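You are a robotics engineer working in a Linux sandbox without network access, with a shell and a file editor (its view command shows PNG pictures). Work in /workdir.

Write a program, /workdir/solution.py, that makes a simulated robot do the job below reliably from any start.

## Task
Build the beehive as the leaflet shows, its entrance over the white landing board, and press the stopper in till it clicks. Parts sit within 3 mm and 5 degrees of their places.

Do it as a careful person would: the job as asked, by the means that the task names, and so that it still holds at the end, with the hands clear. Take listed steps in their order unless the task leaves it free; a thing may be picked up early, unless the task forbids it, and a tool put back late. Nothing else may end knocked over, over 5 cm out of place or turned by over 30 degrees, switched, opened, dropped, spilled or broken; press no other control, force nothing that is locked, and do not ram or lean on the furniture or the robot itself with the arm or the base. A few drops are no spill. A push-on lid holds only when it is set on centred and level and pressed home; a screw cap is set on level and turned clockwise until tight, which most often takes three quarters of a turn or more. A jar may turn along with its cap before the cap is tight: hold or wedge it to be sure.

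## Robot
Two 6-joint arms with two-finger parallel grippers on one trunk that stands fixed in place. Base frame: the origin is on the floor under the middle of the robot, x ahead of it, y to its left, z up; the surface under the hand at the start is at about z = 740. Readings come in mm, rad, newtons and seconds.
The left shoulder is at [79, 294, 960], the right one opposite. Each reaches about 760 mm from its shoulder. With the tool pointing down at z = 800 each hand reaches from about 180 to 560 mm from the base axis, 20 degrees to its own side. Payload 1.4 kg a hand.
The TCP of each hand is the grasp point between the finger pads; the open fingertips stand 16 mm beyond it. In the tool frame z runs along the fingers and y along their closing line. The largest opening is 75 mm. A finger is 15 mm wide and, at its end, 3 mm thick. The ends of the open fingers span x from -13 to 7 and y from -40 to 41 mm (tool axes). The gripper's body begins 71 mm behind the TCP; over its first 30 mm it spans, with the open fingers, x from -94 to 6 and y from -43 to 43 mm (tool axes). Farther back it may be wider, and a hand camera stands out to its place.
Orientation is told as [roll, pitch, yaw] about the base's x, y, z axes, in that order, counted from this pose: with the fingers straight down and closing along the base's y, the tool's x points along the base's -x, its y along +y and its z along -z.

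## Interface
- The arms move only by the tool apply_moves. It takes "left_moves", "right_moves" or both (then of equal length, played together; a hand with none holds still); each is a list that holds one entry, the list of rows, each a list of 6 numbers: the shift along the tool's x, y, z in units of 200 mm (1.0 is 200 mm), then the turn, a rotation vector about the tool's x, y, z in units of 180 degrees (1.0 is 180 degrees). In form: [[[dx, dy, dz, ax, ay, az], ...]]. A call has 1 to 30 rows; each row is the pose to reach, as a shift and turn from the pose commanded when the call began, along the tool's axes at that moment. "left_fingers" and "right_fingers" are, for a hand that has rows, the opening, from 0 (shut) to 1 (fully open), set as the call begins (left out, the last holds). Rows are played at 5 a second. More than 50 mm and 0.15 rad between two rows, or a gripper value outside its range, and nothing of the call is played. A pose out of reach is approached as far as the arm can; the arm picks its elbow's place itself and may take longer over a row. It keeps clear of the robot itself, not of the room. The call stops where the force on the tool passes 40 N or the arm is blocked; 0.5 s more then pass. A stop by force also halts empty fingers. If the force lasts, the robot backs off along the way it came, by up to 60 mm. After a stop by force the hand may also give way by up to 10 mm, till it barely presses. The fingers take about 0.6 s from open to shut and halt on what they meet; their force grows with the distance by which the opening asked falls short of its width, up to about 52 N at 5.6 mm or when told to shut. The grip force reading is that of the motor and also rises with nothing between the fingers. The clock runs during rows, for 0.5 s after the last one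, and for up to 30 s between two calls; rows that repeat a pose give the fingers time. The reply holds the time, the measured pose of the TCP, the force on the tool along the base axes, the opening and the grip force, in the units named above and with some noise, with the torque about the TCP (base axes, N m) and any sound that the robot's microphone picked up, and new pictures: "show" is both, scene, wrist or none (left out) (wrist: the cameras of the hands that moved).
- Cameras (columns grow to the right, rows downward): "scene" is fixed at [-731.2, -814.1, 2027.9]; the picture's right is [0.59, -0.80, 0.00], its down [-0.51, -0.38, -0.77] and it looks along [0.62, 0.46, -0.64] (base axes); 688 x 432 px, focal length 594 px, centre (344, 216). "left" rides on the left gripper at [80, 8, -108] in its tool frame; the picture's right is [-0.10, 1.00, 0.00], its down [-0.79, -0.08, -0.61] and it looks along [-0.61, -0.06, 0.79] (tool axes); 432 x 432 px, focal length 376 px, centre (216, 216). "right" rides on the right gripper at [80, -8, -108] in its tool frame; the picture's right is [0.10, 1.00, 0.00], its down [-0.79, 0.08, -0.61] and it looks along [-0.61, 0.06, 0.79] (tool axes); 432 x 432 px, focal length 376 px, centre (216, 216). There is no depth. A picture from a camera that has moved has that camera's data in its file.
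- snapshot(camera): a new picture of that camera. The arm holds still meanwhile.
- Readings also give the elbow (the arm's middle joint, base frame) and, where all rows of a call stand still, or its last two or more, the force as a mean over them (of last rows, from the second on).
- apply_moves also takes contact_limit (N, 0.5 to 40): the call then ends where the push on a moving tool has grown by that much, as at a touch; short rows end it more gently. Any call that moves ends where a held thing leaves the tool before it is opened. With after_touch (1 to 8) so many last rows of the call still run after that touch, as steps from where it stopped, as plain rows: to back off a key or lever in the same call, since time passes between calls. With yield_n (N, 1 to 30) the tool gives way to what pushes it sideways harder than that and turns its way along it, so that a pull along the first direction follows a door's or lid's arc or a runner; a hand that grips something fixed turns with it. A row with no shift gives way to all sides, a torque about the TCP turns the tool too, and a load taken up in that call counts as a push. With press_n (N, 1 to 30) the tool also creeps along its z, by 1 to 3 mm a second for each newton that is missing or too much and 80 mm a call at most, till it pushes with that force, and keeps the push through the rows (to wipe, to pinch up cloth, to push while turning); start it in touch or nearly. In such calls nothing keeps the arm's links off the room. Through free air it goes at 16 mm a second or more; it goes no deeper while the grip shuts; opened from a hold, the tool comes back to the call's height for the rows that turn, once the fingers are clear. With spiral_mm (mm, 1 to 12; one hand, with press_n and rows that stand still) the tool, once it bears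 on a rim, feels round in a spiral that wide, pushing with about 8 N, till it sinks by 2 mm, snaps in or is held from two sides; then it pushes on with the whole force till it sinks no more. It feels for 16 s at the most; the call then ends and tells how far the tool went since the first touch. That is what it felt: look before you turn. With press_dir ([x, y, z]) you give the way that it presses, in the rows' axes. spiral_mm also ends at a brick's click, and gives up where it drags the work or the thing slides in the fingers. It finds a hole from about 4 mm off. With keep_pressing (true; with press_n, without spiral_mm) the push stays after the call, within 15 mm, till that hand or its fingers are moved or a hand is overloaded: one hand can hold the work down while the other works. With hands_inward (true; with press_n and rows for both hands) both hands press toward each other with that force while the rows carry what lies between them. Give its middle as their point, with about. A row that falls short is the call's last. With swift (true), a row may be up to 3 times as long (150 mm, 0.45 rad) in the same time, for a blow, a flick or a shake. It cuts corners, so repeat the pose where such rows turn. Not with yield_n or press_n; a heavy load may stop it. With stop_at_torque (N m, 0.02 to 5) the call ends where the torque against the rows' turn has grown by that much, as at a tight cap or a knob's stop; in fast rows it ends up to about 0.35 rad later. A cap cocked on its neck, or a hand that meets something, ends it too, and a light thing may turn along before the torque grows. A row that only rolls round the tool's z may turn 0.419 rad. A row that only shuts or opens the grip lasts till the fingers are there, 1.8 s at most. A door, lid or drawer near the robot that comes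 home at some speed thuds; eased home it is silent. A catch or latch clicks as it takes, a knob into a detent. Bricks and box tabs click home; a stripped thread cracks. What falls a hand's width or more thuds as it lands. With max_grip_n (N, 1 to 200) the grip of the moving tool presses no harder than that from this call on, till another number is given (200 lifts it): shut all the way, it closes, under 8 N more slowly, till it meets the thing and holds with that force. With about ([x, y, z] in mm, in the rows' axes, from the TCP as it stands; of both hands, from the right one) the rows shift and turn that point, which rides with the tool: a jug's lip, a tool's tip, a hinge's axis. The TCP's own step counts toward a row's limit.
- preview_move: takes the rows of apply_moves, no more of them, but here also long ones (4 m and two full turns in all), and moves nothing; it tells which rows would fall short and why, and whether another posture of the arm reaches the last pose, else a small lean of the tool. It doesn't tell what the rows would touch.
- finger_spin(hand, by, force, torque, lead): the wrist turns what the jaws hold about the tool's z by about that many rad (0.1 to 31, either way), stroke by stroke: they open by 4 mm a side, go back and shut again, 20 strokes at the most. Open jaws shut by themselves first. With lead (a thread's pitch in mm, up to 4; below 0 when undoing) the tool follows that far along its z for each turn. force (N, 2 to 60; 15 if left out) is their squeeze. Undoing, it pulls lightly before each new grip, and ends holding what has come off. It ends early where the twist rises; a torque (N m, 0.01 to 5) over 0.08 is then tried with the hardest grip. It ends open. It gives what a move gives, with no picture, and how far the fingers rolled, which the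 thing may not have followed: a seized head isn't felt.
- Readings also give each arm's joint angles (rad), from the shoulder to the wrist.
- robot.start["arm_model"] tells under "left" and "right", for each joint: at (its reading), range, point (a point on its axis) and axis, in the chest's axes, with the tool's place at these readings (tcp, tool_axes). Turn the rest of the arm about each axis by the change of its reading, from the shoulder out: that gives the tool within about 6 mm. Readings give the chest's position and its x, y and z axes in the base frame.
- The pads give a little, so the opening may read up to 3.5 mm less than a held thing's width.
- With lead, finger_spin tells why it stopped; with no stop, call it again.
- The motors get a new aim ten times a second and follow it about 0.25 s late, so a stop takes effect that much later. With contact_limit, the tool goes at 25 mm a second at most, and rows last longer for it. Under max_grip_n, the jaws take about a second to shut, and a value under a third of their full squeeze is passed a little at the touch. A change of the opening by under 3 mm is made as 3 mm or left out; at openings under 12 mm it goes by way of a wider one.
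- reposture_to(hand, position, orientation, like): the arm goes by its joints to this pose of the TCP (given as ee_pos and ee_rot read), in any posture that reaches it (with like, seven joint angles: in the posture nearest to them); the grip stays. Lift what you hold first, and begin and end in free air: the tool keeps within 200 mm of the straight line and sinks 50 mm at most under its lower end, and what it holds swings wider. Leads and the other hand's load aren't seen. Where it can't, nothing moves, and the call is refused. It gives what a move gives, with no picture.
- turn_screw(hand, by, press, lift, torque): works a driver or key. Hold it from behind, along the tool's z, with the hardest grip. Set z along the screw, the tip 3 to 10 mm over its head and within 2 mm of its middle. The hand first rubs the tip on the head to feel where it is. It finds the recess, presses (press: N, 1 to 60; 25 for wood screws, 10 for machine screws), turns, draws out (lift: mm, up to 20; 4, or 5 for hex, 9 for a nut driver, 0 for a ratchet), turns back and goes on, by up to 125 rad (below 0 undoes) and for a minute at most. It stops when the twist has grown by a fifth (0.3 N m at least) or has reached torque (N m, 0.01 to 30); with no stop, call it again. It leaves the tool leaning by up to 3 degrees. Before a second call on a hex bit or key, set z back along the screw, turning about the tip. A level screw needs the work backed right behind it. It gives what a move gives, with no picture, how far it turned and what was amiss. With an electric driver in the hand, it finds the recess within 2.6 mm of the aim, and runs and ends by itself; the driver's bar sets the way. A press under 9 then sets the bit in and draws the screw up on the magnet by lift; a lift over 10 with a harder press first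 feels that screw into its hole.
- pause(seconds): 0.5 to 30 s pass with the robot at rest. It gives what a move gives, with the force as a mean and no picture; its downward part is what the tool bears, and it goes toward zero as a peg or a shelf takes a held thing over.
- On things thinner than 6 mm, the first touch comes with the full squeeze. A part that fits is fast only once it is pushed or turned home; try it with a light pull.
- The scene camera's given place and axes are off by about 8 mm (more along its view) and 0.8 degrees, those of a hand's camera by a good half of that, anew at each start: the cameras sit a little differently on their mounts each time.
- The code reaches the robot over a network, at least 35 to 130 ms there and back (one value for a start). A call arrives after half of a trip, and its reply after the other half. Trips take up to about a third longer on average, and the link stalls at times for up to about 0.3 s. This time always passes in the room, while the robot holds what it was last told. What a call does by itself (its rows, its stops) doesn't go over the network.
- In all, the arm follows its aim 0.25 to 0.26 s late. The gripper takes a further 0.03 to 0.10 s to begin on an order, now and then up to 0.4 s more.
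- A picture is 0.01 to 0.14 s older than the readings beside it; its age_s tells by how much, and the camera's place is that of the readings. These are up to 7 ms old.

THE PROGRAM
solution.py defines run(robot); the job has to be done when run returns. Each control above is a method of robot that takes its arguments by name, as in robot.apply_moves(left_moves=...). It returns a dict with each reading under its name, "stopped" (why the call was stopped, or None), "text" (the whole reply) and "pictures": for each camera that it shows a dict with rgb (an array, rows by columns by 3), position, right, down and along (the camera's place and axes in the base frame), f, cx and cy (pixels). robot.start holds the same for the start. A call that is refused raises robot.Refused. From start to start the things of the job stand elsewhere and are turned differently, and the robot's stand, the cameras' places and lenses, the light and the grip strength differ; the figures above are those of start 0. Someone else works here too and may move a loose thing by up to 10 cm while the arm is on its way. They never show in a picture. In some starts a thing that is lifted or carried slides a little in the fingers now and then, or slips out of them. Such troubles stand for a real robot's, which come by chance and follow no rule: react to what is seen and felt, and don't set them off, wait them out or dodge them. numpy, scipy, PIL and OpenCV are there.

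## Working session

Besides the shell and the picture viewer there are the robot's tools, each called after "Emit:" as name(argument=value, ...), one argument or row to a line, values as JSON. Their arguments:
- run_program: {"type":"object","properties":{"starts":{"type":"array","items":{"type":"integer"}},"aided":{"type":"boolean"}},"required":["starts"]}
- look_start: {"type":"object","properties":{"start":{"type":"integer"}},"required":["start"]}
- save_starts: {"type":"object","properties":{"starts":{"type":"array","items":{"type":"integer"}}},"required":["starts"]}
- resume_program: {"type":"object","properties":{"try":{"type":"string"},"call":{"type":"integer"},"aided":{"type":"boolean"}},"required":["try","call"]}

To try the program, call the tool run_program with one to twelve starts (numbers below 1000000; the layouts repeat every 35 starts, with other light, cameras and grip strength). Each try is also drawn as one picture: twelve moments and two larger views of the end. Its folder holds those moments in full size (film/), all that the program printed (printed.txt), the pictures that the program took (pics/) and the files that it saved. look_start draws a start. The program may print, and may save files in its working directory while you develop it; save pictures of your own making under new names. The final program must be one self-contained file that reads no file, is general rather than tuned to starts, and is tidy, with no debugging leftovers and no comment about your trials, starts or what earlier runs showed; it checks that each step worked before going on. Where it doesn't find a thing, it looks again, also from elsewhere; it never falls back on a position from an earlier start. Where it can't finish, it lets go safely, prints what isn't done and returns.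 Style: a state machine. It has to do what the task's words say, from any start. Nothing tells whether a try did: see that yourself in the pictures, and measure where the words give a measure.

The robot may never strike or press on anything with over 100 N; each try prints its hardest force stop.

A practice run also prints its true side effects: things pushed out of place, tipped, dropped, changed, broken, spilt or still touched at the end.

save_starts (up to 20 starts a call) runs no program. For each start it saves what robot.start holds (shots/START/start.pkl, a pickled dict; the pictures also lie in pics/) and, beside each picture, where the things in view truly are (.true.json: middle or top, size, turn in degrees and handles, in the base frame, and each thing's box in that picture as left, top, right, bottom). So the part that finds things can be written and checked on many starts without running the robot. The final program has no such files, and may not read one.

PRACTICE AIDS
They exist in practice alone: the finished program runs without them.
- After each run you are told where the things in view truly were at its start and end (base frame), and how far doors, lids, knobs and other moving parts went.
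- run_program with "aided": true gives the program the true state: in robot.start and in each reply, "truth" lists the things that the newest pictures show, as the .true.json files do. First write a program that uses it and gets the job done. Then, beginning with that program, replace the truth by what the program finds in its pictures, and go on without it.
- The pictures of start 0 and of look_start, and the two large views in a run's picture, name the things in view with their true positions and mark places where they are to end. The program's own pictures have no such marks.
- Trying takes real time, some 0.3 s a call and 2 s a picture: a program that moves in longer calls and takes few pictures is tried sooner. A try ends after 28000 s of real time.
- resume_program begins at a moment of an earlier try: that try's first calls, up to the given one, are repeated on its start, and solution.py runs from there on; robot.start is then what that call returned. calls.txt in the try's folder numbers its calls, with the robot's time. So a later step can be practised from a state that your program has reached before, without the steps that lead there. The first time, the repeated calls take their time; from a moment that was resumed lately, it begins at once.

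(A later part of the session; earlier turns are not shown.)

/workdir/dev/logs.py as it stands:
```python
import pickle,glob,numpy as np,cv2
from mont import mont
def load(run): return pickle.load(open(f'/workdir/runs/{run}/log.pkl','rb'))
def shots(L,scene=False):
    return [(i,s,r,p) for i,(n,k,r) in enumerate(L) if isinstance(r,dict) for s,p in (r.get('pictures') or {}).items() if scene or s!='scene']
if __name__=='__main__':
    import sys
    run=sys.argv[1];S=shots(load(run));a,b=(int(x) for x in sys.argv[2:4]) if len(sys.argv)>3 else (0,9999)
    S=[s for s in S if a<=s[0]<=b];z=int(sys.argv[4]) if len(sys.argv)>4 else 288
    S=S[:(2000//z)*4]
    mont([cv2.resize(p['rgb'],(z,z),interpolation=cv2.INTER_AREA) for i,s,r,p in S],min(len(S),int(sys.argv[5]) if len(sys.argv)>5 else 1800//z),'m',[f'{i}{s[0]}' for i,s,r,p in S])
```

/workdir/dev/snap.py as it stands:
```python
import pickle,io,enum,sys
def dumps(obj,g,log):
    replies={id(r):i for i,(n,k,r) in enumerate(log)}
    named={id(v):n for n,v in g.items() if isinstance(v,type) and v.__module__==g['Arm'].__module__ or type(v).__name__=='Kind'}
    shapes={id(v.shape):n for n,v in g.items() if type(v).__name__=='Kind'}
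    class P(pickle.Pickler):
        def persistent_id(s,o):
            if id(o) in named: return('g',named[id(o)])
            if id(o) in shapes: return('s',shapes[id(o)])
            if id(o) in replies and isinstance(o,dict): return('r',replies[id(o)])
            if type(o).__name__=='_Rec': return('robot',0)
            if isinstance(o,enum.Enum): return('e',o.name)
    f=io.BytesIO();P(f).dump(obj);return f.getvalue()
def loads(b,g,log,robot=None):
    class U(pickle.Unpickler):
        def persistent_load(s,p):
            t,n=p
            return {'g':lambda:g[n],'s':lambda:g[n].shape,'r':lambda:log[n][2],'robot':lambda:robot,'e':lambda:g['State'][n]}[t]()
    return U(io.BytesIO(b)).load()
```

```bash
cd /workdir/dev/src; cat g_planner.py
```

```text
# ---------------------------------------------------------------- planning

TILTS = rad(np.array([-24, -16, -8, 0, 7, 14, 18, 22, 28, 35, 42, 48]))
HOVER = 55.0
OPEN_GAP, RELEASE_GAP = 18.0, 9.0
TRAVEL_ROOM = 28.0
LEG_COST = 3.0
STAGING_SPOTS = np.array([(x, y, TABLE) for x in range(230, 610, 25) for y in range(-400, 620, 25)], float)


@dataclass
class Grips:
    """Ways to hold a part: the tool's poses in its frame, its widths there, and what speaks against each."""
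    poses: np.ndarray
    widths: np.ndarray
    penalties: np.ndarray


def grips_of(kind, toppled):
    """The grips by a part's holds or, if it has toppled, those from all round its middle."""
    if toppled:
        poses = [shift(kind.core) @ tool_pose(np.zeros(3), np.pi / 2, tilt) @ shift([0, 0, -11])
                 for tilt in rad(np.arange(0, 360, 6))]
        return Grips(np.array(poses), np.full(len(poses), kind.holds[0][2]), np.zeros(len(poses)))
    grips = []
    for (place, bearing, width, penalty), tilt in itertools.product(kind.holds, TILTS):
        ahead = PAD[Z] * np.sin(tilt) - PAD[X] * np.cos(tilt)
        drop = 16 * np.cos(tilt) + max(7 * np.sin(tilt), -5 * np.sin(tilt))
        grips.append((shift(place) @ turn(Z, bearing) @ tool_pose([-ahead, 0, drop], 0, tilt), width,
                      penalty + (tilt / rad(28)) ** 2))
    return Grips(*map(np.array, zip(*grips)))


def upward(tool):
    """The way in which open fingers come free of what they stand round."""
    return unit(np.cross(np.cross(tool[..., :3, Y], AXES[Z]), tool[..., :3, Y]))


@dataclass
class Leg:
    """One carry of a part: to its seat, or else to a free place on the table."""
    arm: Arm
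    grip: np.ndarray        # the tool's pose in the part's frame
    width: float            # the part's width between the fingers
    base: Thing             # the part that takes it, or WORLD
    place: np.ndarray       # its pose in that frame
    choice: tuple           # the numbers of the arm and of the grip

    def goal(self):
        return self.place if self.base is WORLD else self.base.pose @ self.place


class Planner:
    """Chooses arms, grips, viewpoints and paths that keep clear of everything known."""

    def __init__(self, scene):
        self.scene = scene

    def obstacles(self, but=None):
        return [(TRUNK, np.eye(4))] + [(thing.shape, thing.pose) for thing in self.scene.things
                                       if thing is not but and thing.pose[Z, 3] > 0]

    def clearance(self, arm, joints, opening, obstacles, load=None):
        """The free room round an arm, its hand and its load in each of many postures."""
        frames = chain(arm.parent.pose, joints)
        hand = hand_points(min(opening, FULL_OPENING))
        # The robot keeps clear of itself by its own readings.
        as_read = carry(chain(arm.root, arm.to_motors(joints))[-1], hand[:, :3])
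        own = TRUNK.distance(as_read.reshape(-1, 3)).reshape(as_read.shape[:2]).min(1) - 9
        if load is not None:
            hand = np.vstack([hand, np.pad(carry(load.local, load.shape.points[::2]), ((0, 0), (0, 1)))])
        centres, radii = arm_spheres(frames)
        points = np.concatenate([centres[:, 3:], carry(frames[-1], hand[:, :3])], 1)
        radii = np.r_[radii[3:], hand[:, 3]]
        room = np.minimum(points[..., Z] - TABLE, 100 + radii)
        for shape, pose in obstacles:
            corners = carry(pose, cuboid(*shape.bounds()))
            near = np.all((points > corners.min(0) - 80) & (points < corners.max(0) + 80), axis=-1)
            if near.any():
                room[near] = np.minimum(room[near], shape.distance(carry(inv(pose), points[near])))
        return np.minimum((room - radii).min(1), own)

    def strain(self, arm, tools, opening, obstacles):
        """The cost of tool poses for an arm. The first axis runs along each one's way out."""
        joints = arm.solve(tools)
        margin = arm.margin(joints).min(0)
        fits = margin > 0.06
        room = np.full(margin.shape, -np.inf)
        if fits.any():
            room[fits] = self.clearance(arm, joints[:, fits].reshape(-1, 6), opening,
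                                        obstacles).reshape(len(tools), -1).min(0)
        eyes = (tools[0] @ arm.camera.local)[:, :3, 3]
        blind = TRUNK.distance(0.65 * eyes + 0.35 * tools[0, :, :3, 3]) < 12
        cost = (2 * np.maximum(1 - margin / 0.3, 0) ** 2 + 0.05 * joints[0, :, 5] ** 2 + 0.3 * joints[0, :, 4] ** 2
                + 1.5 * blind + np.where(room > 0, np.maximum(1 - room / 2, 0) / 2, 6 - room))
        return np.where(room > -2.5, cost, np.inf)

    def site(self, thing, pose, spins, grips, gap, way_in=None):
        """For each arm and grip, the cost of having a part at a pose, and the best of its spins there."""
        ways = [np.zeros(3), (0, 0, HOVER / 2), (0, 0, HOVER)] + ([] if way_in is None else [way_in, way_in + (0, 0, 30)])
        tools = pose @ spins[:, None] @ grips.poses
        slant = abs(tools[..., Z, Y])
        usable = (tools[..., Z, Z] < -0.6) & (slant < slant.min() + 0.3)
        obstacles = self.obstacles(thing) + [(thing.shape, pose)]
        costs = np.full((2,) + usable.shape, np.inf)
        for (hand, arm), width in itertools.product(enumerate(self.scene.arms), set(grips.widths)):
            these = usable & (grips.widths == width)
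            if these.any():
                costs[hand][these] = self.strain(arm, shift(np.array(ways))[:, None] @ tools[these], width + gap, obstacles)
        costs += grips.penalties / 2 + 10 * slant ** 2
        return costs.min(1), spins[costs.argmin(1)]

    def staging_poses(self, thing, stances, count):
        """Poses on the table, well apart from one another, where a part could be put down."""
        room = np.min([shape.distance(carry(inv(pose), STAGING_SPOTS + (0, 0, 12)))
                       for shape, pose in self.obstacles(thing)], axis=0) - thing.shape.radius()
        room -= 30 * (norm(STAGING_SPOTS - self.scene.floor.pose[:3, 3], axis=1) < 150 + thing.shape.radius())
        merit = np.where(room > 18, np.minimum(room, 60) - abs(STAGING_SPOTS[:, Y]) / 4, -np.inf)
        merit[np.argmin(norm(STAGING_SPOTS - thing.pose[:3, 3], axis=1) - 3 * np.minimum(room, 20))] += 200
        spots = []
        while len(spots) < count and np.isfinite(merit.max()):
            spots.append(STAGING_SPOTS[merit.argmax()])
            merit[norm(STAGING_SPOTS - spots[-1], axis=1) < 60] = -np.inf
        yaws = np.arange(0, 2 * np.pi / max(thing.kind.turns, 1), rad(30))
        return [shift(spot) @ turn(Z, yaw) @ thing.kind.stance(stance) for spot in spots for stance in stances
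                for yaw in (yaws if thing.kind.turns or stance else yaws[:1])]

    def first_leg(self, thing, base, seat, avoid):
        """The first carry on the cheapest way of a part to its seat, or None if there is no way."""
        kind, goal, toppled = thing.kind, base.pose @ seat, thing.toppled()
        grips, spins = grips_of(kind, toppled), kind.spins()
        way_in = -(kind.depth + 8) * goal[:3, :3] @ kind.entry
        sites = [self.site(thing, thing.pose, spins, grips, OPEN_GAP),
                 self.site(thing, goal, spins, grips, RELEASE_GAP, way_in)]
        for hand, grip in avoid:
            sites[0][0][hand, grip % len(grips.poses)] += 1.5
        places, rest = [thing.pose, seat], [np.inf, np.inf if toppled else 0.0]
        if (sites[0][0] + sites[1][0]).min() + rest[1] > LEG_COST + 0.5:
            for place in self.staging_poses(thing, kind.rests + kind.leans if toppled else (0,), 4 if toppled else 11):
                turned = lean(place) > 0.01 and not kind.turns
                sites.append(self.site(thing, place, spins[::12] if turned else spins, grips, OPEN_GAP))
                places.append(place)
                rest.append(LEG_COST + 10 * lean(place) if toppled and lean(place) < 0.5 else np.inf)
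        costs, rest = np.array([cost for cost, _ in sites]), np.array(rest)
        costs[1] *= 1.5
        legs = np.array([(cost + costs).min((1, 2)) for cost in costs]) + LEG_COST
        for _ in range(2):
            rest = np.minimum(rest, (legs + rest).min(1))
        stop = 1 + int((legs[0] + rest)[1:].argmin())
        DEBUG and print('  plan cost %.1f' % (legs[0, stop] + rest[stop]), end=' ')
        if not np.isfinite(legs[0, stop] + rest[stop]):
            return None
        hand, grip = np.unravel_index((costs[0] + costs[stop]).argmin(), costs[0].shape)
        here, there = sites[0][1][hand, grip], sites[stop][1][hand, grip]
        return Leg(self.scene.arms[hand], here @ grips.poses[grip], grips.widths[grip], base if stop == 1 else WORLD,
                   places[stop] @ there @ inv(here), (hand, grip))

    def pusher(self, spot, way):
        """An arm and the pose in which its shut fingertips touch a spot, fit to push it one way."""
        tools = np.array([tool_pose(spot, bearing, tilt) @ shift([-1, 0, -16])
                          for tilt in TILTS for bearing in rad(np.arange(0, 360, 15))])
        reach = ((carry(tools, cuboid((-5, -2, 16), (7, 2, 16))) - spot) @ way).max(1)
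        tools = shift(-reach[:, None] * way) @ tools
        ways = shift(np.array([-4 * way, -15 * way, -15 * way + (0, 0, 30)]))
        choices = []
        for arm in self.scene.arms:
            for tool, cost in zip(tools, self.strain(arm, ways[:, None] @ tools, 0, self.obstacles())):
                give = arm.give(arm.solve(tool), 30 * way)
                choices.append((cost + 6 * norm(give) + 3 * lean(tool @ DOWN) ** 2, arm, tool))
        cost, arm, tool = min(choices, key=lambda choice: choice[0])
        return (arm, tool) if np.isfinite(cost) else (None, None)

    def path(self, arm, goal, opening):
        """Joint angles from where an arm stands to a goal: up as far as needed, across, and down."""
        ends = to_polar(np.array([arm.joints, goal]))
        obstacles, best = self.obstacles(arm.load), (-np.inf, None)
        for rise, pull in itertools.product((-400, 0, 25, 50, 80, 120, 160, 210, 260), (0, 70, 140, -70)):
            high = ends.copy()
            high[:, 2] = np.maximum(ends[:, 2], min(ends[:, 2].max() + rise, 330))
            reach = np.sqrt(np.maximum(512 ** 2 - high[:, 2] ** 2, 0))
            high[:, 1] = np.where(high[:, 2] > ends[:, 2], np.minimum(ends[:, 1], reach), ends[:, 1])
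            corners = np.array([ends[0], high[0], high.mean(0) - (0, pull, 0, 0, 0, 0), high[1], ends[1]])
            lengths = norm(np.diff(corners, axis=0) * (450, 1, 1, 250, 250, 120), axis=1) + 1e-6
            along = np.linspace(0, lengths.sum(), int(lengths.sum() / 14) + 3)
            polar = np.array([np.interp(along, np.r_[0, np.cumsum(lengths)], column) for column in corners.T]).T
            joints = arm.within_limits(from_polar(polar))
            room = self.clearance(arm, joints, opening, obstacles, arm.load)
            needed = np.minimum(np.minimum(room[0] + np.maximum(0.4 * along - 10, -1),
                                           room[-1] + np.maximum(0.4 * along[::-1] - 10, -1)), TRAVEL_ROOM)
            merit = np.minimum(room - needed, 0).min() - 0.002 * lengths.sum()
            if merit > best[0]:
                best = (merit, joints, room.min())
            if np.all(room >= needed):
                break
        DEBUG and best[0] < -5 and print('  tight path %.1f room %.1f' % (best[0], best[2]))
        return best[1]

    def viewpoint(self, target, distance, merit=None, tried=()):
        """An arm and its joint angles that bring a place into the free upper part of its picture."""
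        choices = []
        for arm in self.scene.arms:
            ahead = carry(arm.camera.local, distance * unit(np.array([[0, -0.2, 1]])))[0]
            tools = np.array([tool_pose(target, bearing, tilt) @ shift(-ahead) for tilt in rad([-20, -5, 10, 25, 40])
                              for bearing in rad(np.arange(0, 360, 15))])
            joints = arm.solve(tools)
            tools, joints = tools[arm.margin(joints) > 0.08], joints[arm.margin(joints) > 0.08]
            rooms = self.clearance(arm, joints, FULL_OPENING, self.obstacles()) if len(joints) else []
            for tool, posture, room in zip(tools, joints, rooms):
                eye = (tool @ arm.camera.local)[:3, 3]
                hidden = sum(shape.hides(carry(inv(pose), eye[None])[0], carry(inv(pose), target[None]), -5)[0]
                             for shape, pose in self.obstacles() if shape.distance(carry(inv(pose), target[None])) > 8)
                cost = (0.3 * norm(posture - arm.joints) + lean(tool @ DOWN) + max(25 - room, 0) / 5 + 3 * hidden
                        + sum(2 * np.exp(-norm(eye - other) / 60) for other in tried) - (merit(eye) if merit else 0))
                if room > 8:
                    choices.append((cost, arm, posture))
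        return min(choices, key=lambda choice: choice[0])[1:] if choices else (None, None)

    def lookout(self, view, tool):
        """A pose near the given one from which a loaded hand's camera sees enough of the hive."""
        arm, load = view.arm, view.arm.load
        angles = rad(np.arange(0, 360, 45))
        offsets = np.vstack([np.zeros(3)] + [np.c_[reach * np.cos(angles), reach * np.sin(angles), np.full(8, 15)]
                                             for reach in (50, 100)])
        tools = shift(offsets) @ tool
        costs = np.minimum(self.strain(arm, tools[None], arm.opening, self.obstacles(load)), 50)
        costs += 50 * (self.clearance(arm, arm.solve(tools), arm.opening, self.obstacles(load), load) < 8)
        for number, pose in enumerate(tools):
            back = inv(pose @ arm.camera.local)
            placed = [(thing.shape, back @ thing.pose) for thing in self.scene.hive()]
            others = [(load.shape, back @ pose @ load.local), (TRUNK, back)]
            share = max(len(view.outline(*member, others + placed[:k] + placed[k + 1:])[0]) / len(view.outline(*member)[0])
                        for k, member in enumerate(placed))
            costs[number] = 0.2 * costs[number] + norm(offsets[number]) / 100 + 12 * max(0.42 - share, 0)
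        return tools[costs.argmin()]
```

```bash
cd /workdir/dev/src; cat h_task.py; cat ../harness.py; cat ../../mk.sh; cat ../show.sh
```

```text
# ---------------------------------------------------------------- the job

# Where each hand looks over the table: x, y, z, bearing, tilt in degrees. The first is its place of rest.
SURVEY = {
    "left": ((215, 520, 985, 0.2, 0), (320, 540, 1005, 0.15, 8), (370, 340, 1005, 0, 8),
             (235, 340, 985, 0, -3), (235, 110, 985, -0.1, -3), (350, 110, 1005, -0.1, 8)),
    "right": ((225, -430, 985, 0, -2), (370, -430, 1005, 0, 8), (370, -250, 1005, 0, 8),
              (235, -250, 985, 0, -3), (225, -80, 985, 0.15, -2), (330, -70, 1005, 0.1, 8)),
}
MOST_CARRIES, MOST_SEARCHES = 4, 3
# Offsets of the tries to find a seat's mouth: along the camera's view, where it is least sure, and across.
FEELS = np.array([(0, 0), (0, 0), (-1.7, 0), (1.7, 0), (0, 1.5), (0, -1.5), (-3.2, 0), (3.2, 0)])
PRESS_FORCES = (12, 18, 24, 30, 36)
SEAT_PLAY = np.array([0.6, 0.6, 0.15, 0.002, 0.002, 0.007])


class State(enum.Enum):
    SURVEY = "survey"
    CHOOSE = "choose"
    FIND = "find"
    EXAMINE = "examine"
    APPROACH = "approach"
    GRASP = "grasp"
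    CARRY = "carry"
    ALIGN = "align"
    INSERT = "insert"
    RELEASE = "release"
    CHECK = "check"
    PRESS = "press"
    FINISH = "finish"


class Builder:
    """The state machine. Each state is a method that returns the next one."""

    def __init__(self, robot):
        self.robot = robot
        self.scene = Scene(robot)
        self.belief, self.planner = self.scene.belief, Planner(self.scene)
        self.seated = [self.scene.floor]
        self.part = self.leg = None
        self.begin_step()

    def run(self, state=State.SURVEY):
        while state is not None:
            DEBUG and TRACE(self, state)
            state = getattr(self, state.value)()

    def begin_step(self):
        self.carries = self.searches = self.insertions = 0
        self.grips_tried, self.eyes_tried = [], []

    @property
    def step(self):
        """The kind of part that is next, the thing that takes it, and its seat there."""
        kind, base, place = ASSEMBLY[len(self.seated) - 1]
        return kind, next(thing for thing in self.seated if thing.kind is base), shift(place)

    # ---- moves

    @staticmethod
    def post(arm, number):
        *place, bearing, tilt = SURVEY[arm.side][number]
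        return solve_joints(arm.root, tool_pose(place, bearing, rad(tilt))) + arm.errors[0]

    def travel(self, arm, joints, opening=None, show=False):
        """Take an arm anywhere, with the other one out of the way."""
        other = self.scene.other(arm)
        if norm(other.joints - self.post(other, 0)) > 0.2:
            other.follow(self.planner.path(other, self.post(other, 0), other.opening))
            other.rest()
        widest = max(arm.opening, opening or 0)
        for _ in range(2):
            if arm.follow(self.planner.path(arm, joints, widest), 0.7 if arm.load else 1.0, opening=opening, show=show):
                return True
            if arm.load and not self.holding():
                break
        return False

    def line(self, arm, tool, count=12):
        """Joint angles along the straight way from where the tool is to a pose."""
        step = as_step(inv(arm.pose) @ tool)
        path = arm.solve(np.array([arm.pose @ as_pose(share * step) for share in np.linspace(0, 1, count + 1)[1:]]))
        return np.clip(path, JOINT_LOW + 0.02 + arm.errors[0], JOINT_HIGH - 0.02 + arm.errors[0])

    def look(self, arm, wanted=()):
        if arm.side not in arm.reply["pictures"]:
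            arm.play([arm.aim], show=True)
        return self.scene.observe(arm, wanted) if arm.side in arm.reply["pictures"] else {}

    def look_at(self, thing, distance, merit=None, arms=None):
        """Look at where a thing is, or was, from a side not yet tried."""
        target = carry(thing.pose, thing.shape.bounds()).mean(0)
        arm, joints = self.planner.viewpoint(arms or self.scene.arms, target, distance, merit, self.eyes_tried)
        if arm is None:
            return None
        self.travel(arm, joints, None if arm.load else FULL_OPENING, show=True)
        self.eyes_tried.append(arm.camera.pose[:3, 3])
        return self.look(arm, [thing]).get(thing)

    def holding(self):
        return abs(self.leg.arm.opening - self.part.kind.width + 1) < 5

    def misplacement(self, goal):
        """The part's shift and turn from a pose, leaving out a turn that makes no difference."""
        gap = inv(goal) @ self.part.pose
        turns = self.part.kind.turns
        spare = np.round(heading(gap) * turns / (2 * np.pi)) * 2 * np.pi / turns if turns else heading(gap)
        return as_step(gap @ turn(Z, -spare))

    def tool_for(self, back):
        """The tool's pose that holds the part so far back from its goal."""
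        entry = np.array(self.part.kind.entry if self.leg.base else (0, 0, -1))
        return self.leg.goal() @ shift(-back * entry) @ inv(self.part.local)

    # ---- states

    def survey(self):
        views = []
        for arm in self.scene.arms[::-1]:
            for number, post in enumerate(SURVEY[arm.side]):
                if self.travel(arm, self.post(arm, number), FULL_OPENING if post[-1] > 5 else 0, show=True):
                    views.append(View(arm))
        present = [(arm.motors, arm.sense) for arm in self.scene.arms]
        self.scene.digest_survey(views)
        for arm, (motors, arm.sense) in zip(self.scene.arms, present):
            arm.arrive(motors)
        return State.CHOOSE

    def choose(self):
        """Pick the next part and plan how to carry it."""
        if len(self.seated) > len(ASSEMBLY) or self.carries >= MOST_CARRIES:
            return State.FINISH
        kind, base, seat = self.step
        parts = [thing for thing in self.scene.things if thing.kind is kind and thing not in self.seated]
        for self.part in (self.scene.floor, max(parts, key=lambda thing: thing.known)):
            if not self.part.known:
                return State.FIND
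            if not self.part.facing_known():
                return State.EXAMINE
        self.leg, cost, choice = self.planner.first_leg(self.part, base, seat, self.grips_tried)
        if self.leg is None:
            return State.FINISH
        DEBUG and print('  plan', self.leg.arm.side, 'cost %.1f' % cost, 'tilt %.0f' % np.degrees(TILTS[choice[1] % len(TILTS)]), 'hold', choice[1] // len(TILTS), 'to', 'seat' if self.leg.base else self.leg.place[:2, 3])
        self.choice = choice
        self.carries += 1
        return State.APPROACH

    def find(self):
        """Look round where the part last was, then over the whole table."""
        self.searches += 1
        if self.searches > MOST_SEARCHES:
            return State.FINISH
        if self.part.pose[Z, 3] > 0 and (self.look_at(self.part, 300) or self.look_at(self.part, 330)):
            return State.CHOOSE
        for arm in sorted(self.scene.arms, key=lambda arm: (arm.hand > 0) == (self.part in self.scene.small)):
            for number in range(len(SURVEY[arm.side])):
                aside = np.array([0.15, 0, 0, 0, 0, 0]) * (-1) ** self.searches
                self.travel(arm, self.post(arm, number) + aside, FULL_OPENING * (self.searches % 2), show=True)
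                if self.look(arm, [self.part]).get(self.part):
                    return State.CHOOSE
        return State.CHOOSE

    def examine(self):
        """Look at a part from where its pegs and its ends show."""
        def ends_on(eye):
            return 3 * abs(unit(carry(inv(self.part.pose), eye[None])[0])[Y])

        if len(self.eyes_tried) > 8:
            return State.FINISH
        self.look_at(self.part, 260, ends_on)
        return State.CHOOSE

    def approach(self):
        """Bring the open fingers round the part, looking at it twice on the way."""
        arm, part, grip = self.leg.arm, self.part, self.leg.grip
        before = part.pose
        self.travel(arm, arm.solve(lift(HOVER) @ part.pose @ grip), part.kind.width + OPEN_GAP, show=True)
        for height in (part.shape.bounds()[1, Z] - grip[Z, 3] + 24, 0):
            seen = self.look(arm).get(part)
            moved = as_step(inv(before) @ part.pose)
            DEBUG and print('  seen', seen, moved)
            if not part.known or norm(moved[:3]) > 12 or part.kind.turns and abs(moved[5]) > 0.2:
                return State.CHOOSE
            if not part.kind.turns:
                self.belief.reframe(part, turn(Z, -moved[5]))
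            path = self.line(arm, lift(height) @ part.pose @ grip)
            arm.follow(path, 0.35)
            for _ in range(3):
                arm.settle(path[-1], show=height > 0)
                if height or norm(arm.pose[:3, 3] - (part.pose @ grip)[:3, 3]) < 2.2:
                    break
        return State.GRASP

    def grasp(self):
        """Shut the fingers, lift the part and see how it lies in them."""
        arm, part = self.leg.arm, self.part
        DEBUG and print('  off grip', as_step(inv(part.pose @ self.leg.grip) @ arm.pose) * D6)
        arm.set_fingers(0)
        if not self.holding():
            self.grips_tried.append(self.choice)
            arm.set_fingers(part.kind.width + OPEN_GAP)
            arm.follow(self.line(arm, lift(HOVER) @ arm.pose), 0.4, show=True)
            self.scene.unsettle(part)
            self.look(arm)
            return State.CHOOSE
        self.scene.take(arm, part, self.leg.grip)
        local = part.local
        arm.follow(self.line(arm, lift(35) @ arm.pose), 0.3, show=True)
        seen = self.look(arm).get(part)
        DEBUG and print('  in hand', seen, arm.opening, as_step(part.local @ inv(local)) * D6, np.sqrt(np.diag(self.belief.doubt(arm.camera, part))) * D6)
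        self.insertions, arm.clicked = 0, False
        return State.CARRY

    def lost_part(self):
        """The part has left the fingers: it has to be found again."""
        arm = self.leg.arm
        self.belief.rehang(self.part, WORLD)
        self.part.local[Z, 3] = TABLE
        arm.load, self.part.known = None, False
        return State.CHOOSE

    def carry(self):
        arm = self.leg.arm
        depth = self.part.kind.depth if self.leg.base else 0
        if self.holding():
            self.travel(arm, arm.solve(lift(30) @ self.tool_for(depth + 8)), show=True)
        if not self.holding():
            return self.lost_part()
        self.look(arm)
        return State.ALIGN if self.scene.floor.known else State.FINISH

    def align(self):
        """Hold the part just short of its seat, and measure it and the hive in one picture."""
        arm, kind = self.leg.arm, self.part.kind
        back = kind.depth + 4 if self.leg.base else 6
        arm.follow(self.line(arm, self.tool_for(back)), 0.3)
        for _ in range(3 if self.leg.base else 1):
            joints = arm.solve(self.tool_for(back))
            arm.settle(joints, show=True)
            if not self.holding():
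                return self.lost_part()
            seen = self.look(arm)
            error = self.misplacement(self.leg.goal())
            DEBUG and print('  align', seen.get(self.part), seen.get(self.leg.base), error * D6, '+-', np.sqrt(np.diag(self.belief.doubt(self.leg.base, self.part)))[:3], TRUTH(self))
            if norm(np.cross(error[:3], kind.entry)) < 2.5 and norm(error[3:]) < 0.02:
                break
        return State.INSERT

    def ease(self, back, force, aside=np.zeros(3), hold=6, **options):
        """Take the part to so far back from its goal with rocking joints, and then push it on."""
        arm = self.leg.arm
        way = self.leg.goal()[:3, :3] @ (self.part.kind.entry if self.leg.base else (0, 0, -1))
        tool = shift(aside) @ self.tool_for(back)
        path = self.line(arm, tool, 3 + int(norm(tool[:3, 3] - arm.pose[:3, 3]) / 3))
        pushes = np.r_[np.zeros(len(path)), np.minimum(np.arange(1, hold + 4) / hold, 1)]
        arm.sway(np.vstack([path, [path[-1]] * (hold + 3)]), [1.7] * (len(path) + hold) + [1.3, 0.8, 0],
                 np.outer(pushes, force * way), **options)

    def insert(self):
        """Feel for the seat's mouth with a light push; once the part is in it, take it home."""
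        arm, kind = self.leg.arm, self.part.kind
        if self.leg.base is WORLD:
            self.ease(-1, 2 + 10 * kind.mass, hold=2)
            return State.RELEASE
        force = 4.0 if kind.entry[Z] else 2.0
        way = self.leg.goal()[:3, :3] @ kind.entry
        across = unit(np.cross(way, arm.pose[:3, 3] - arm.camera.pose[:3, 3]))
        self.ease(kind.depth - 3, force, FEELS[self.insertions] @ np.array([np.cross(across, way), across]))
        error = self.misplacement(self.leg.goal())
        DEBUG and print('  mouth', error * D6, arm.reply[arm.side + '_ft_force'], TRUTH(self))
        if not self.holding():
            return self.lost_part()
        self.insertions += 1
        if -error[:3] @ kind.entry < kind.depth - 3:
            self.ease(0, force + 10 * kind.mass, hold=3, show=True)
            self.look(arm)
            error = self.misplacement(self.leg.goal())
            DEBUG and print('  home', error * D6, TRUTH(self))
            if kind is STOPPER:
                return State.PRESS
            if -error[:3] @ kind.entry < 3:
                return State.RELEASE
        return State.ALIGN if self.insertions < 8 else State.RELEASE

    def release(self):
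        arm, part = self.leg.arm, self.part
        motors = arm.motors
        self.belief.rehang(part, self.leg.base)
        arm.load = None
        arm.arrive(motors)
        arm.sway([arm.joints] * 4, [1.2, 1.0, 0.6, 0])
        arm.set_fingers(part.kind.width + RELEASE_GAP)
        if self.leg.base:
            self.belief.loosen(part, [1, 1, 1.5, 0.02, 0.02, 0.02])
        else:
            self.belief.restart(part, shift([*part.pose[:2, 3], TABLE]) @ turn(Z, heading(part.pose)), ON_TABLE / [5, 5, 1, 1, 1, 3])
        arm.follow(self.line(arm, lift(HOVER) @ arm.pose), 0.35, show=True)
        self.look(arm)
        return State.CHECK if self.leg.base else State.CHOOSE

    def check(self):
        """Measure the released part against its seat."""
        kind = self.part.kind
        error = self.misplacement(self.leg.goal())
        DEBUG and print('  check', error * D6, TRUTH(self))
        if kind is not SPOUT:
            if error[Z] > 3.5 or norm(error[:2]) > 4 or norm(error[3:]) * self.part.shape.radius() > 5:
                return State.CHOOSE
            self.belief.absorb(self.leg.base, self.part, self.part.local @ inv(as_pose(error)), np.diag(SEAT_PLAY ** -2), np.zeros(6))
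        self.seated.append(self.part)
        self.begin_step()
        return State.CHOOSE

    def press(self):
        """Push the stopper down, harder and harder, till it clicks."""
        arm = self.leg.arm
        joints = arm.joints
        for force in PRESS_FORCES:
            arm.sway([joints] * 6, [1.0] * 5 + [0], np.outer(np.linspace(force - 6, force, 6), (0, 0, -1)))
            DEBUG and print('  press', force, self.misplacement(self.leg.goal()) * D6, arm.reply[arm.side + '_ft_force'])
            if arm.clicked or arm.reply["stopped"]:
                break
        arm.sway([joints] * 8, [0] * 8, np.outer(np.linspace(force, 2, 8), (0, 0, -1)) * (not arm.reply["stopped"]))
        return State.RELEASE

    def finish(self):
        for arm in self.scene.arms:
            self.travel(arm, self.post(arm, 0))
        for kind, _, _ in ASSEMBLY[len(self.seated) - 1:]:
            print("Not done:", kind.name, "is not in place.")
        return None


def run(robot):
    Builder(robot).run()


# ---------------------------------------------------------------- DEV HARNESS
import pickle as _pk, time as _tm, traceback as _tb, sys as _sys, os as _os, glob as _gl
_sys.path.insert(0, '/workdir/dev')
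import snap as _snap
np.set_printoptions(precision=1, suppress=True, linewidth=200)
D6 = np.array([1, 1, 1, 57.3, 57.3, 57.3])
KN = [k.name for k, _, _ in ASSEMBLY] + ["hive floor"]
class _Rec:
    def __init__(s, robot):
        s.r = robot; s.start = robot.start; s.Refused = robot.Refused; s.log = [('start', {}, robot.start)]; s.truth = {}; s._note(robot.start); s.snaps = {}; s.b = None
    def _note(s, r):
        got = {}
        for t in r.get('truth') or []: got.setdefault(t['name'], []).append(t)
        b = getattr(s, 'b', None) if 'b' in s.__dict__ else None
        for n, ts in got.items():
            s.__dict__.setdefault('ever', {}).setdefault(n, [])
            for t in ts:
                if b is not None and s.ever[n] and n in KN and min([norm(np.subtract(t['centre'], u)) for u in s.ever[n]] + [999]) > 4 and not any(a.load and a.load.kind.name == n for a in b.scene.arms) and not any(u.kind.name == n for u in b.seated[1:]) and not (b.leg and b.leg.base and b.part.kind.name == n and norm(b.leg.goal()[:2, 3] - t['centre'][:2]) < 8):
                    print('   ELSEWHERE call', len(s.log) - 1, n, t['centre'], t['yaw'], t['tilt'], 'was', s.ever[n][-1:])
                if not s.ever[n] or min(norm(np.subtract(t['centre'], u)) for u in s.ever[n]) > 1: s.ever[n].append(t['centre'])
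        s.truth.update(got); s.fresh = got; s.clock = r.get('clock')
    def __getattr__(s, n):
        def f(**k):
            try: r = getattr(s.r, n)(**k)
            except s.Refused as e:
                s.log.append((n, k, str(e))); print('   REFUSED', e); raise
            s.log.append((n, k, r)); s._note(r)
            t = [l for l in r['text'].split('\n') if ('of reach' in l or not l.startswith(('left', 'right', 'chest', 'clock'))) and l.strip()]
            t = [l.replace('hand out of reach, approached as far as the arm can', 'OOR').replace('the commanded pose is now the measured one', '')[:130] for l in t if not l.startswith('stops so far')]
            if t: print('   NOTE call', len(s.log) - 1, *t)
            return r
        return f
_observe = Scene.observe
def _obs(self, arm, *a, **k):
    if REC.b is not None: REC.snaps['look', len(REC.log) - 1] = _snap.dumps((REC.b, arm, a), globals(), REC.log)
    return _observe(self, arm, *a, **k)
Scene.observe = _obs
def _resume(robot):
    if not robot.start['clock']: return None
    for d in open('/workdir/dev/resume.txt').read().split():
        d = '/workdir/runs/' + d; log = _pk.load(open(d + '/log.pkl', 'rb')); snaps = _pk.load(open(d + '/snaps.pkl', 'rb'))
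        c = [(abs(log[i][2]['clock'] - robot.start['clock']) + sum(norm(np.subtract(log[i][2][s + '_ee_pos'], robot.start[s + '_ee_pos'])) for s in ('left', 'right')), i) for k, i in snaps if k == 'state']
        e, i = min(c)
        if e < 12:
            print('resumed', d, i, round(e, 1)); REC.log[:] = log[:i + 1]
            for n, k, r in REC.log: isinstance(r, dict) and REC._note(r)
            return _snap.loads(snaps['state', i], globals(), REC.log, REC)
    raise Exception('no snapshot')
def run(robot):
    global REC
    REC = _Rec(robot); out = _sys.stdout; _sys.stdout = open('out.txt', 'w', buffering=1); t = _tm.time()
    try:
        got = _resume(robot)
        if got: got[0].run(got[1])
        else: Builder(REC).run()
    except Exception: _tb.print_exc(file=_sys.stdout)
    print('real', round(_tm.time() - t), 'cpu', round(_tm.process_time()), 'sim', REC.clock, 'calls', len(REC.log), 'pics', sum(len(r.get('pictures') or {}) for n, k, r in REC.log if isinstance(r, dict)))
    _sys.stdout = out; _pk.dump(REC.log, open('log.pkl', 'wb')); _pk.dump(REC.snaps, open('snaps.pkl', 'wb'))
    print(''.join(open('out.txt').readlines()[-2:])[-200:])

DEBUG = 1
def TRACE(b, state):
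    REC.b = b; i = len(REC.log) - 1
    if ('state', i) not in REC.snaps: REC.snaps['state', i] = _snap.dumps((b, state), globals(), REC.log)
    print('%s #%d t=%.0f %s' % (state.name, i, REC.clock, b.part.kind.name if b.part and state.name == 'APPROACH' else ''))
    if len(REC.log) > 900: raise Exception('too long')
def TRUTH(b):
    try:
        ts = REC.fresh.get(b.part.kind.name); base = REC.truth[b.leg.base.kind.name][0]
        t = min(ts, key=lambda t: norm(np.subtract(t['centre'], b.part.pose[:3, 3])))
        def P(t): return shift(np.r_[t['centre'][:2], t['centre'][2] - t['size'][2] / 2]) @ turn(Z, rad(t['yaw'])) @ shift([0, {'hive floor': 15, 'entrance spout': 1}.get(t['name'], 0), 0])
        Pb = P(base); Pb = min((Pb @ turn(Z, k * np.pi) for k in (0, 1)), key=lambda p: norm(p[:3, :3] - b.leg.base.pose[:3, :3]))
        return '| true %s yaw %d tilt %s' % ((inv(b.leg.place) @ inv(Pb) @ P(t))[:3, 3].round(1), (t['yaw'] - base['yaw'] + 90) % 180 - 90, t.get('tilt'))
    except Exception as e: return ''
#!/bin/sh
cd /workdir; cat dev/src/*.py dev/harness.py > solution.py; python3 -c "import ast;ast.parse(open('solution.py').read())" && wc -l solution.py
#!/bin/sh
# compact log: state lines folded onto the following detail lines
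awk '/^[A-Z]+ #/{ if($1=="APPROACH"){printf "\n== %s\n",$0} else if($1=="FIND"||$1=="EXAMINE"||$1=="FINISH"||$1=="PRESS") printf "%s %s\n",$1,$2; else tag=$2; next} {gsub(/  +/," "); gsub(/\[ /,"["); gsub(/ \]/,"]"); printf "%s%s\n",tag,$0; tag=""}' /workdir/runs/$1/out.txt
```

```bash
cd /workdir/dev; cat ed.py; cat env.py; cat t_plan.py; cat snap.py; cat resume.txt; ls /workdir/runs | tail -20
```

```text
def sub(f,a,b,n=1):
    f='/workdir/dev/src/'+f+'.py';s=open(f).read();assert s.count(a)>=1,(f,a);open(f,'w').write(s.replace(a,b) if n==0 else s.replace(a,b,n))
def between(f,a,b,new):
    f='/workdir/dev/src/'+f+'.py';s=open(f).read();i=s.index(a);j=s.index(b,i) if b else len(s);open(f,'w').write(s[:i]+new+s[j:])
import sys,glob,os;sys.path.insert(0,'/workdir/dev')
for _f in sorted(glob.glob('/workdir/dev/src/*.py')): exec(compile(open(_f).read(),_f,'exec'))
from logs import *
import json
np.set_printoptions(precision=2,suppress=True,linewidth=170)
KINDS={k.name:k for k in(FLOOR,NEST,BROOD,HONEY,ROOF,DIVIDER,SPOUT,CUP,STOPPER,HOLDER,JAR)};KINDS['sealed honey jar']=JAR
def truepose(t):
    off={'hive floor':15,'entrance spout':0.5}.get(t['name'],0)
    return shift(np.r_[t['centre'][:2],t['foot_top_z'][0]])@turn(Z,rad(t['yaw']))@shift([0,off,0])
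def draw(pic,items,z=2,mask=True):
    im=np.clip(pic.rgb,0,255).astype(np.uint8)
    if mask: im[pic.blocked]=im[pic.blocked]//2+np.uint8([60,0,60])
    im=cv2.resize(im,None,fx=z,fy=z,interpolation=cv2.INTER_CUBIC)
    for k,(sh,X_) in enumerate(items):
        for u in pic.outline(sh,X_,[o for j,o in enumerate(items) if j!=k])[1]: cv2.circle(im,tuple(((u+0.5)*z*16-8).round().astype(int)),int(8*z),(0,255,255),-1,cv2.LINE_AA,4)
    return im
import snap,functools
D6=np.array([1,1,1,57.3,57.3,57.3])
@functools.lru_cache(3)
def rundata(run): return load(run),pickle.load(open(f'/workdir/runs/{run}/snaps.pkl','rb'))
def snapshot(run,kind,i):
    L,S=rundata(run);return snap.loads(S[kind,i],globals(),L)
from env import *
import env,time,io,contextlib
env.DEBUG=1
class R: pass
L=load('011_start1');r=R();r.start=L[0][2]
for s in map(int,sys.argv[1:]):
    sc=Scene(r);pl=Planner(sc);truth={}
    for f in glob.glob(f'/workdir/shots/{s}/pics/*.true.json'):
        j=json.load(open(f));j=j if isinstance(j,list) else j['things']
        for t in j:
            l=truth.setdefault(t['name'],[])
            if not any(norm(np.subtract(t['centre'],u['centre']))<3 for u in l): l.append(t)
    for th in sc.things:
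        l=truth.get({'honey jar':'sealed honey jar'}.get(th.kind.name,th.kind.name))
        if not l: continue
        t=l.pop();th.known=True
        if th is sc.leaflet: th.local=shift(np.r_[t['centre'][:2],740])@turn(Z,rad(t['yaw']))@shift([0,-88,0])@turn(X,-LEAFLET_LEAN)
        else: th.local=shift(np.r_[t['centre'][:2],740])@turn(Z,rad(t['yaw']))@shift([0,{'hive floor':15}.get(t['name'],0),0])
    seated=[sc.floor];out=[];t0=time.process_time()
    for kind,base,place in ASSEMBLY:
        base=next(t for t in seated if t.kind is base);ps=[t for t in sc.things if t.kind is kind and t.known and t not in seated]
        if not ps: continue
        p=ps[0];txt=kind.name.split()[-1 if 'box' not in kind.name else 0][:3]+':'
        for leg_i in range(4):
            f=io.StringIO()
            with contextlib.redirect_stdout(f): leg=pl.first_leg(p,base,shift(place),[])
            cost=float(f.getvalue().split()[2]);ch=leg and leg.choice
            if leg is None: txt+='FAIL';break
            txt+='%s%s%.0f'%(leg.arm.side[0].upper(),'*'*int(leg.width>30),np.degrees(TILTS[ch[1]%len(TILTS)]))+('(%.0f)'%cost if leg_i==0 and cost-3*(2-bool(leg.base))>3 else '');p.local=leg.goal()
            if leg.base: break
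        p.local=base.pose@shift(place);seated.append(p);out.append(txt)
    print(s,' '.join(out),'%.0fs'%(time.process_time()-t0))
import pickle,io,enum,sys
def dumps(obj,g,log):
    replies={id(r):i for i,(n,k,r) in enumerate(log)}
    named={id(v):n for n,v in g.items() if isinstance(v,type) and v.__module__==g['Arm'].__module__ or type(v).__name__=='Kind'}
    shapes={id(v.shape):n for n,v in g.items() if type(v).__name__=='Kind'}
    class P(pickle.Pickler):
        def persistent_id(s,o):
            if id(o) in named: return('g',named[id(o)])
            if id(o) in shapes: return('s',shapes[id(o)])
            if id(o) in replies and isinstance(o,dict): return('r',replies[id(o)])
            if type(o).__name__=='_Rec': return('robot',0)
            if isinstance(o,enum.Enum): return('e',o.name)
    f=io.BytesIO();P(f).dump(obj);return f.getvalue()
def loads(b,g,log,robot=None):
    class U(pickle.Unpickler):
        def persistent_load(s,p):
            t,n=p
            return {'g':lambda:g[n],'s':lambda:g[n].shape,'r':lambda:log[n][2],'robot':lambda:robot,'e':lambda:g['State'][n]}[t]()
    return U(io.BytesIO(b)).load()
015_start30 015_start5
014_start15
014_start5
015_start13
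015_start15
015_start30
015_start5
016_start30
017_start0
017_start1
017_start10
017_start12
017_start14
017_start16
017_start17
017_start19
017_start4
017_start6
017_start7
017_start8
018_start0
```

```bash
cd /workdir/dev; ./show.sh 017_start0 2>/dev/null | head -120 || ls /workdir/runs
```

```text
#0 ELSEWHERE call 4 sealed honey jar [710.0, -420.0, 785.0] -75.0 0 was []
 ELSEWHERE call 4 sealed honey jar [725.0, -330.0, 785.0] -90.0 0 was [[710.0, -420.0, 785.0]]
EXAMINE #16
#17 plan left cost 3.1 tilt 0 hold 1 to seat

== APPROACH #17 t=43 yellow nest box
 tight path -6.1
 seen True [-0.6 -0.1 -0. -0. -0. -0.]
 seen True [-0.7 -0. -0. -0. -0. 0.]
#22 off grip [0.4 -0. 0.1 -0. 0.2 0.]
 in hand True 19.7 [-0.5 0.1 0. -0.8 0.2 0.] [0.3 0.2 0.4 0.3 0.3 0.2]
#24 tight path -6.8
#25 align True None [0.1 -0. 13.7 -0. -0.1 -0.2] +- [1.2 1.3 0.9] | true [-0.9 0.3 12.] yaw 0 tilt 1
#27 mouth [-0.5 0.2 4.1 -0.1 0.2 0.] [-2.7, 1.8, -2.1] | true [-0.9 0.3 3.] yaw 0 tilt 0
 home [-2. -0.3 0.6 -0.2 0.4 0.1] | true [-1. -0.7 0.] yaw 0 tilt 0
#32 check [-0.5 -0.8 1. -0.6 0.2 0.1] | true [-1. -0.7 0.] yaw 0 tilt 0
#32 plan right cost 6.3 tilt 14 hold 0 to [255. 50.]

== APPROACH #32 t=80 entrance spout
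 seen True [0. -1.2 -0. 0. 0. 0.]
 seen True [1.2 -1.3 -0. -0. 0. 0.]
#41 off grip [-1.7 0.6 -2.6 -0.1 -0.3 0.]
 in hand True 25.5 [-1.5 0.1 -1.2 0.1 0. -0.1] [0.2 0.6 0.5 0.5 0.7 0.3]
#44 align True None [-0.3 -0.4 4.7 -0.1 -0. -0.1] +- [2. 2.2 0.6] 
#50 plan left cost 3.0 tilt 0 hold 1 to seat

== APPROACH #50 t=121 entrance spout
 ELSEWHERE call 53 entrance spout [305.0, 46.0, 753.0] -5.0 0 was [[253.0, 48.0, 753.0]]
 seen True [30.1 -0.9 -0. 0. 0. -0.1]
#53 plan left cost 3.0 tilt 0 hold 1 to seat

== APPROACH #53 t=130 entrance spout
 ELSEWHERE call 54 entrance spout [350.0, 44.0, 753.0] -10.0 0 was [[305.0, 46.0, 753.0]]
 seen True [67. 3.1 -0. 0. -0. -0.1]
#54 plan left cost 3.1 tilt 0 hold 1 to seat

== APPROACH #54 t=132 entrance spout
 seen True [-0.6 0. 0. 0. -0. 0.]
 seen True [-0.6 -0. 0. 0. -0. 0.]
#59 off grip [-0.3 -1.6 1.1 0.3 0. 0.]
 in hand True 25.5 [-0.3 -0.1 0.4 -0.1 0.3 -0.1] [0.2 0.4 0.6 0.6 0.7 0.5]
#62 align True True [0.7 -22.2 1.1 -0. 0. 0.3] +- [0.2 0.3 0.5] | true [1.2 -21.1 2.3] yaw 0 tilt 0
#64 mouth [0.2 -7.4 -0.3 1.5 -0.2 -0.2] [7.4, -0.5, -1.7] | true [0.9 -8.9 0.3] yaw 0 tilt 1
 home [0.3 -0.6 -1.4 -0. 0.1 0.3] | true [0.2 0.3 -0.7] yaw 0 tilt 0
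#69 check [0.7 -0.7 -1.4 0. -0.3 0.6] | true [1.2 0.2 -1.7] yaw 0 tilt 3
#69 plan left cost 3.0 tilt 0 hold 0 to seat

== APPROACH #69 t=167 brood divider
 seen True [-0.2 -0. 0. 0. 0. -0.]
 NOTE call 71 None ["left hand out of reach, approached as far as the arm can: row 2 (row 2: the arm would meet the robot's body; short by 11.0 mm and 0.0 rad)"]
 NOTE call 72 None ["left hand out of reach, approached as far as the arm can: row 1 (row 1: the arm would meet the robot's body; short by 35.0 mm and 0.035 rad)"]
 seen True [-1.5 -2. 0. -0. 0. -0.]
 NOTE call 73 None ["left hand out of reach, approached as far as the arm can: row 1 (row 1: the arm would meet the robot's body; short by 7.0 mm and 0.0 rad)"]
 NOTE call 74 None ["left hand out of reach, approached as far as the arm can: row 1 (row 1: the arm would meet the robot's body; short by 28.0 mm and 0.017 rad)"]
 NOTE call 75 None ["left hand out of reach, approached as far as the arm can: row 1 (row 1: the arm would meet the robot's body; short by 28.0 mm and 0.017 rad)"]
 NOTE call 76 None ["left hand out of reach, approached as far as the arm can: row 1 (row 1: the arm would meet the robot's body; short by 28.0 mm and 0.017 rad)"]
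#76 off grip [3.4 -2.4 -49.9 0. -0.6 0.4]
#79 plan left cost 3.1 tilt -8 hold 0 to seat

== APPROACH #79 t=181 brood divider
 seen True [0.1 -0. 0. -0. 0. 0.]
 seen True [0.1 -0. 0. -0. 0. 0.]
 NOTE call 84 None ["left hand out of reach, approached as far as the arm can: row 2 (row 2: the arm would meet the robot's body; short by 4.0 mm and 0.017 rad)"]
 NOTE call 85 None ["left hand out of reach, approached as far as the arm can: row 2 (row 2: the arm would meet the robot's body; short by 10.0 mm and 0.035 rad)"]
#85 off grip [0.3 -2.1 0.7 0.2 -0.3 -0.1]
 in hand True 13.3 [-0.2 0. -0.3 0.3 -0.1 0.3] [0.1 0.2 0.3 0.4 0.3 0.2]
#87 tight path -10.5
#88 align False True [-3.3 2. 28.2 0. 2.5 0.4] +- [0.3 0.2 0.4] | true [-3. 0.4 24.5] yaw 1 tilt 23
 align False True [-3.4 1.4 26.9 0.2 2.3 0.3] +- [0.2 0.2 0.4] | true [-3.1 -0.6 23.5] yaw 0 tilt 23
 align False True [-3.4 -0.9 23.2 -0.3 2. 0.4] +- [0.2 0.2 0.4] | true [-3.4 -2.6 20.5] yaw 0 tilt 19
#92 mouth [-6.1 -3.7 8.4 -0.7 1.3 0.2] [-1.1, 2.9, 13.8] | true [-6.5 -3.1 8.5] yaw 0 tilt 4
#93 align True True [-6.3 -2.7 8.5 -2.1 2.4 0.4] +- [0.2 0.2 0.4] | true [-6.4 -2.1 8.5] yaw 1 tilt 4
 align True True [-4.4 -1. 8.7 -0.6 0.4 0.] +- [0.2 0.2 0.3] | true [-4.1 -0.4 8.5] yaw 0 tilt 1
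 align True True [-3.1 -0.1 8.7 -0.1 0. -0.3] +- [0.2 0.1 0.3] | true [-3. 0.4 8.5] yaw 0 tilt 0
#97 mouth [-3. -0.9 6.4 -0.5 0.5 -0.5] [-3.1, 0.3, 9.8] | true [-2. 0.3 7.5] yaw 0 tilt 1
#98 align True True [1.3 0. 2.1 -0.1 -0.9 0.] +- [0.2 0.2 0.3] | true [0. 0. 1.5] yaw 0 tilt 1
#100 mouth [0.1 0.3 1. -0.4 -0.5 -0.3] [4.3, -0.9, 5.9] | true [0.1 1. 1.5] yaw 0 tilt 1
 home [0.7 0.6 0.7 -0.3 -0.5 -0.3] | true [0.1 1. 1.5] yaw 0 tilt 1
#105 check [0.9 0.3 -0. -0.9 0.2 -0.] | true [0.1 1. 0.5] yaw 0 tilt 0
#105 plan left cost 3.0 tilt 0 hold 3 to seat

== APPROACH #105 t=238 green brood box
 seen True [0.1 -0. 0. 0. 0. 0.]
 seen True [0.1 -0. 0. 0. 0. 0.]
#112 off grip [2. -1.4 -0. -0.1 0.5 0.3]
 in hand True 20.1 [0.4 -0.3 0.4 0.1 0.1 0.2] [0.3 0.2 0.4 0.3 0.3 0.2]
#115 align True True [-1.3 -1.8 17.5 -0.6 0.5 -0.] +- [0.3 0.3 0.4] | true [-1.1 -0.9 18.] yaw 0 tilt 1
#117 mouth [0. -0.7 4.7 -0.3 0.1 -0.2] [-3.4, 0.0, -2.0] | true [0. 0. 5.] yaw 0 tilt 0
 home [0.1 -0.9 -0.7 -0.2 0.2 -0.2] | true [0. 0. 0.] yaw 0 tilt 0
#122 check [0.7 -0.2 0. 0.5 -0.1 -0.] | true [0. 0. 0.] yaw 0 tilt 0
#122 plan left cost 3.2 tilt 7 hold 1 to seat

== APPROACH #122 t=277 blue honey box
 seen True [-0. 0.1 0. -0. 0. -0.]
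 seen True [0. 0.1 -0. -0. 0. -0.]
#129 off grip [0.9 -0.9 -0.2 -0.1 0.2 0.]
 in hand True 19.7 [-0.7 0.3 0.7 -0.3 -0.1 -0.2] [0.2 0.1 0.3 0.3 0.2 0.1]
#132 align True None [-1.5 -2.4 22.2 -1.1 0.8 -0.2] +- [0.9 0.9 0.7] | true [-1.3 -1.8 22.] yaw -1 tilt 1
 align True None [0.9 -1.6 18.1 -0.5 0.2 0.] +- [0.9 0.9 0.7] | true [1. -0.1 18.] yaw 0 tilt 0
#135 mouth [-0.6 0.8 2.5 0.4 0. -0.1] [-2.4, 1.7, -2.5] | true [0.1 1. 2.] yaw 0 tilt 1
 home [-1.2 0.1 -0.3 -0.1 -0. -0.1] | true [0. 0. 0.] yaw 0 tilt 0
#140 check [-0.9 -0.6 0.2 -0.4 0.1 -0.2] | true [0. 0. 0.] yaw 0 tilt 0
#140 plan right cost 5.0 tilt 35 hold 0 to seat

== APPROACH #140 t=319 feeder cup
 seen True [-0.6 -0.2 0. -0. -0. -0.]
 seen True [-0.7 -0.3 0. -0. -0. -0.]
#147 off grip [0.5 -0.4 0.7 0. 0.2 0.1]
 in hand True 26.2 [-0.7 -0. 0.3 0.3 0.1 0.1] [0.7 0.2 0.3 0.5 0.6 4.8]
#150 align True True [-0.6 1.7 8.1 0.1 0.2 -0.] +- [0.6 0.2 0.3] | true [-1.1 2.1 8.1] yaw -11 tilt 0
#152 mouth [-1.5 -0.3 -0.5 0.3 0.6 -0.] [-3.3, -3.2, 0.9] | true [-0.3 0.2 1.1] yaw -11 tilt 0
 home [0.3 -0.7 0.6 -0.1 -0. -0.] | true [-0.9 -1.1 1.1] yaw -12 tilt 0
#157 check [0.4 -0.5 0.3 -0.1 0. 0.] | true [0. -0.7 0.1] yaw -11 tilt 0
#157 plan right cost 5.8 tilt 42 hold 0 to seat

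== APPROACH #157 t=358 feeder cup
 seen True [0.9 1.2 0.1 -0. -0. 0.]
 seen True [0.8 1.2 0.1 -0. -0. -0.]
#162 off grip [0.1 1.4 -0.7 -0.1 0.1 -0.2]
 in hand True 26.2 [-0. 0. -0.8 -0.1 0.1 0.2] [0.7 0.2 0.2 0.5 0.6 4.3]
```

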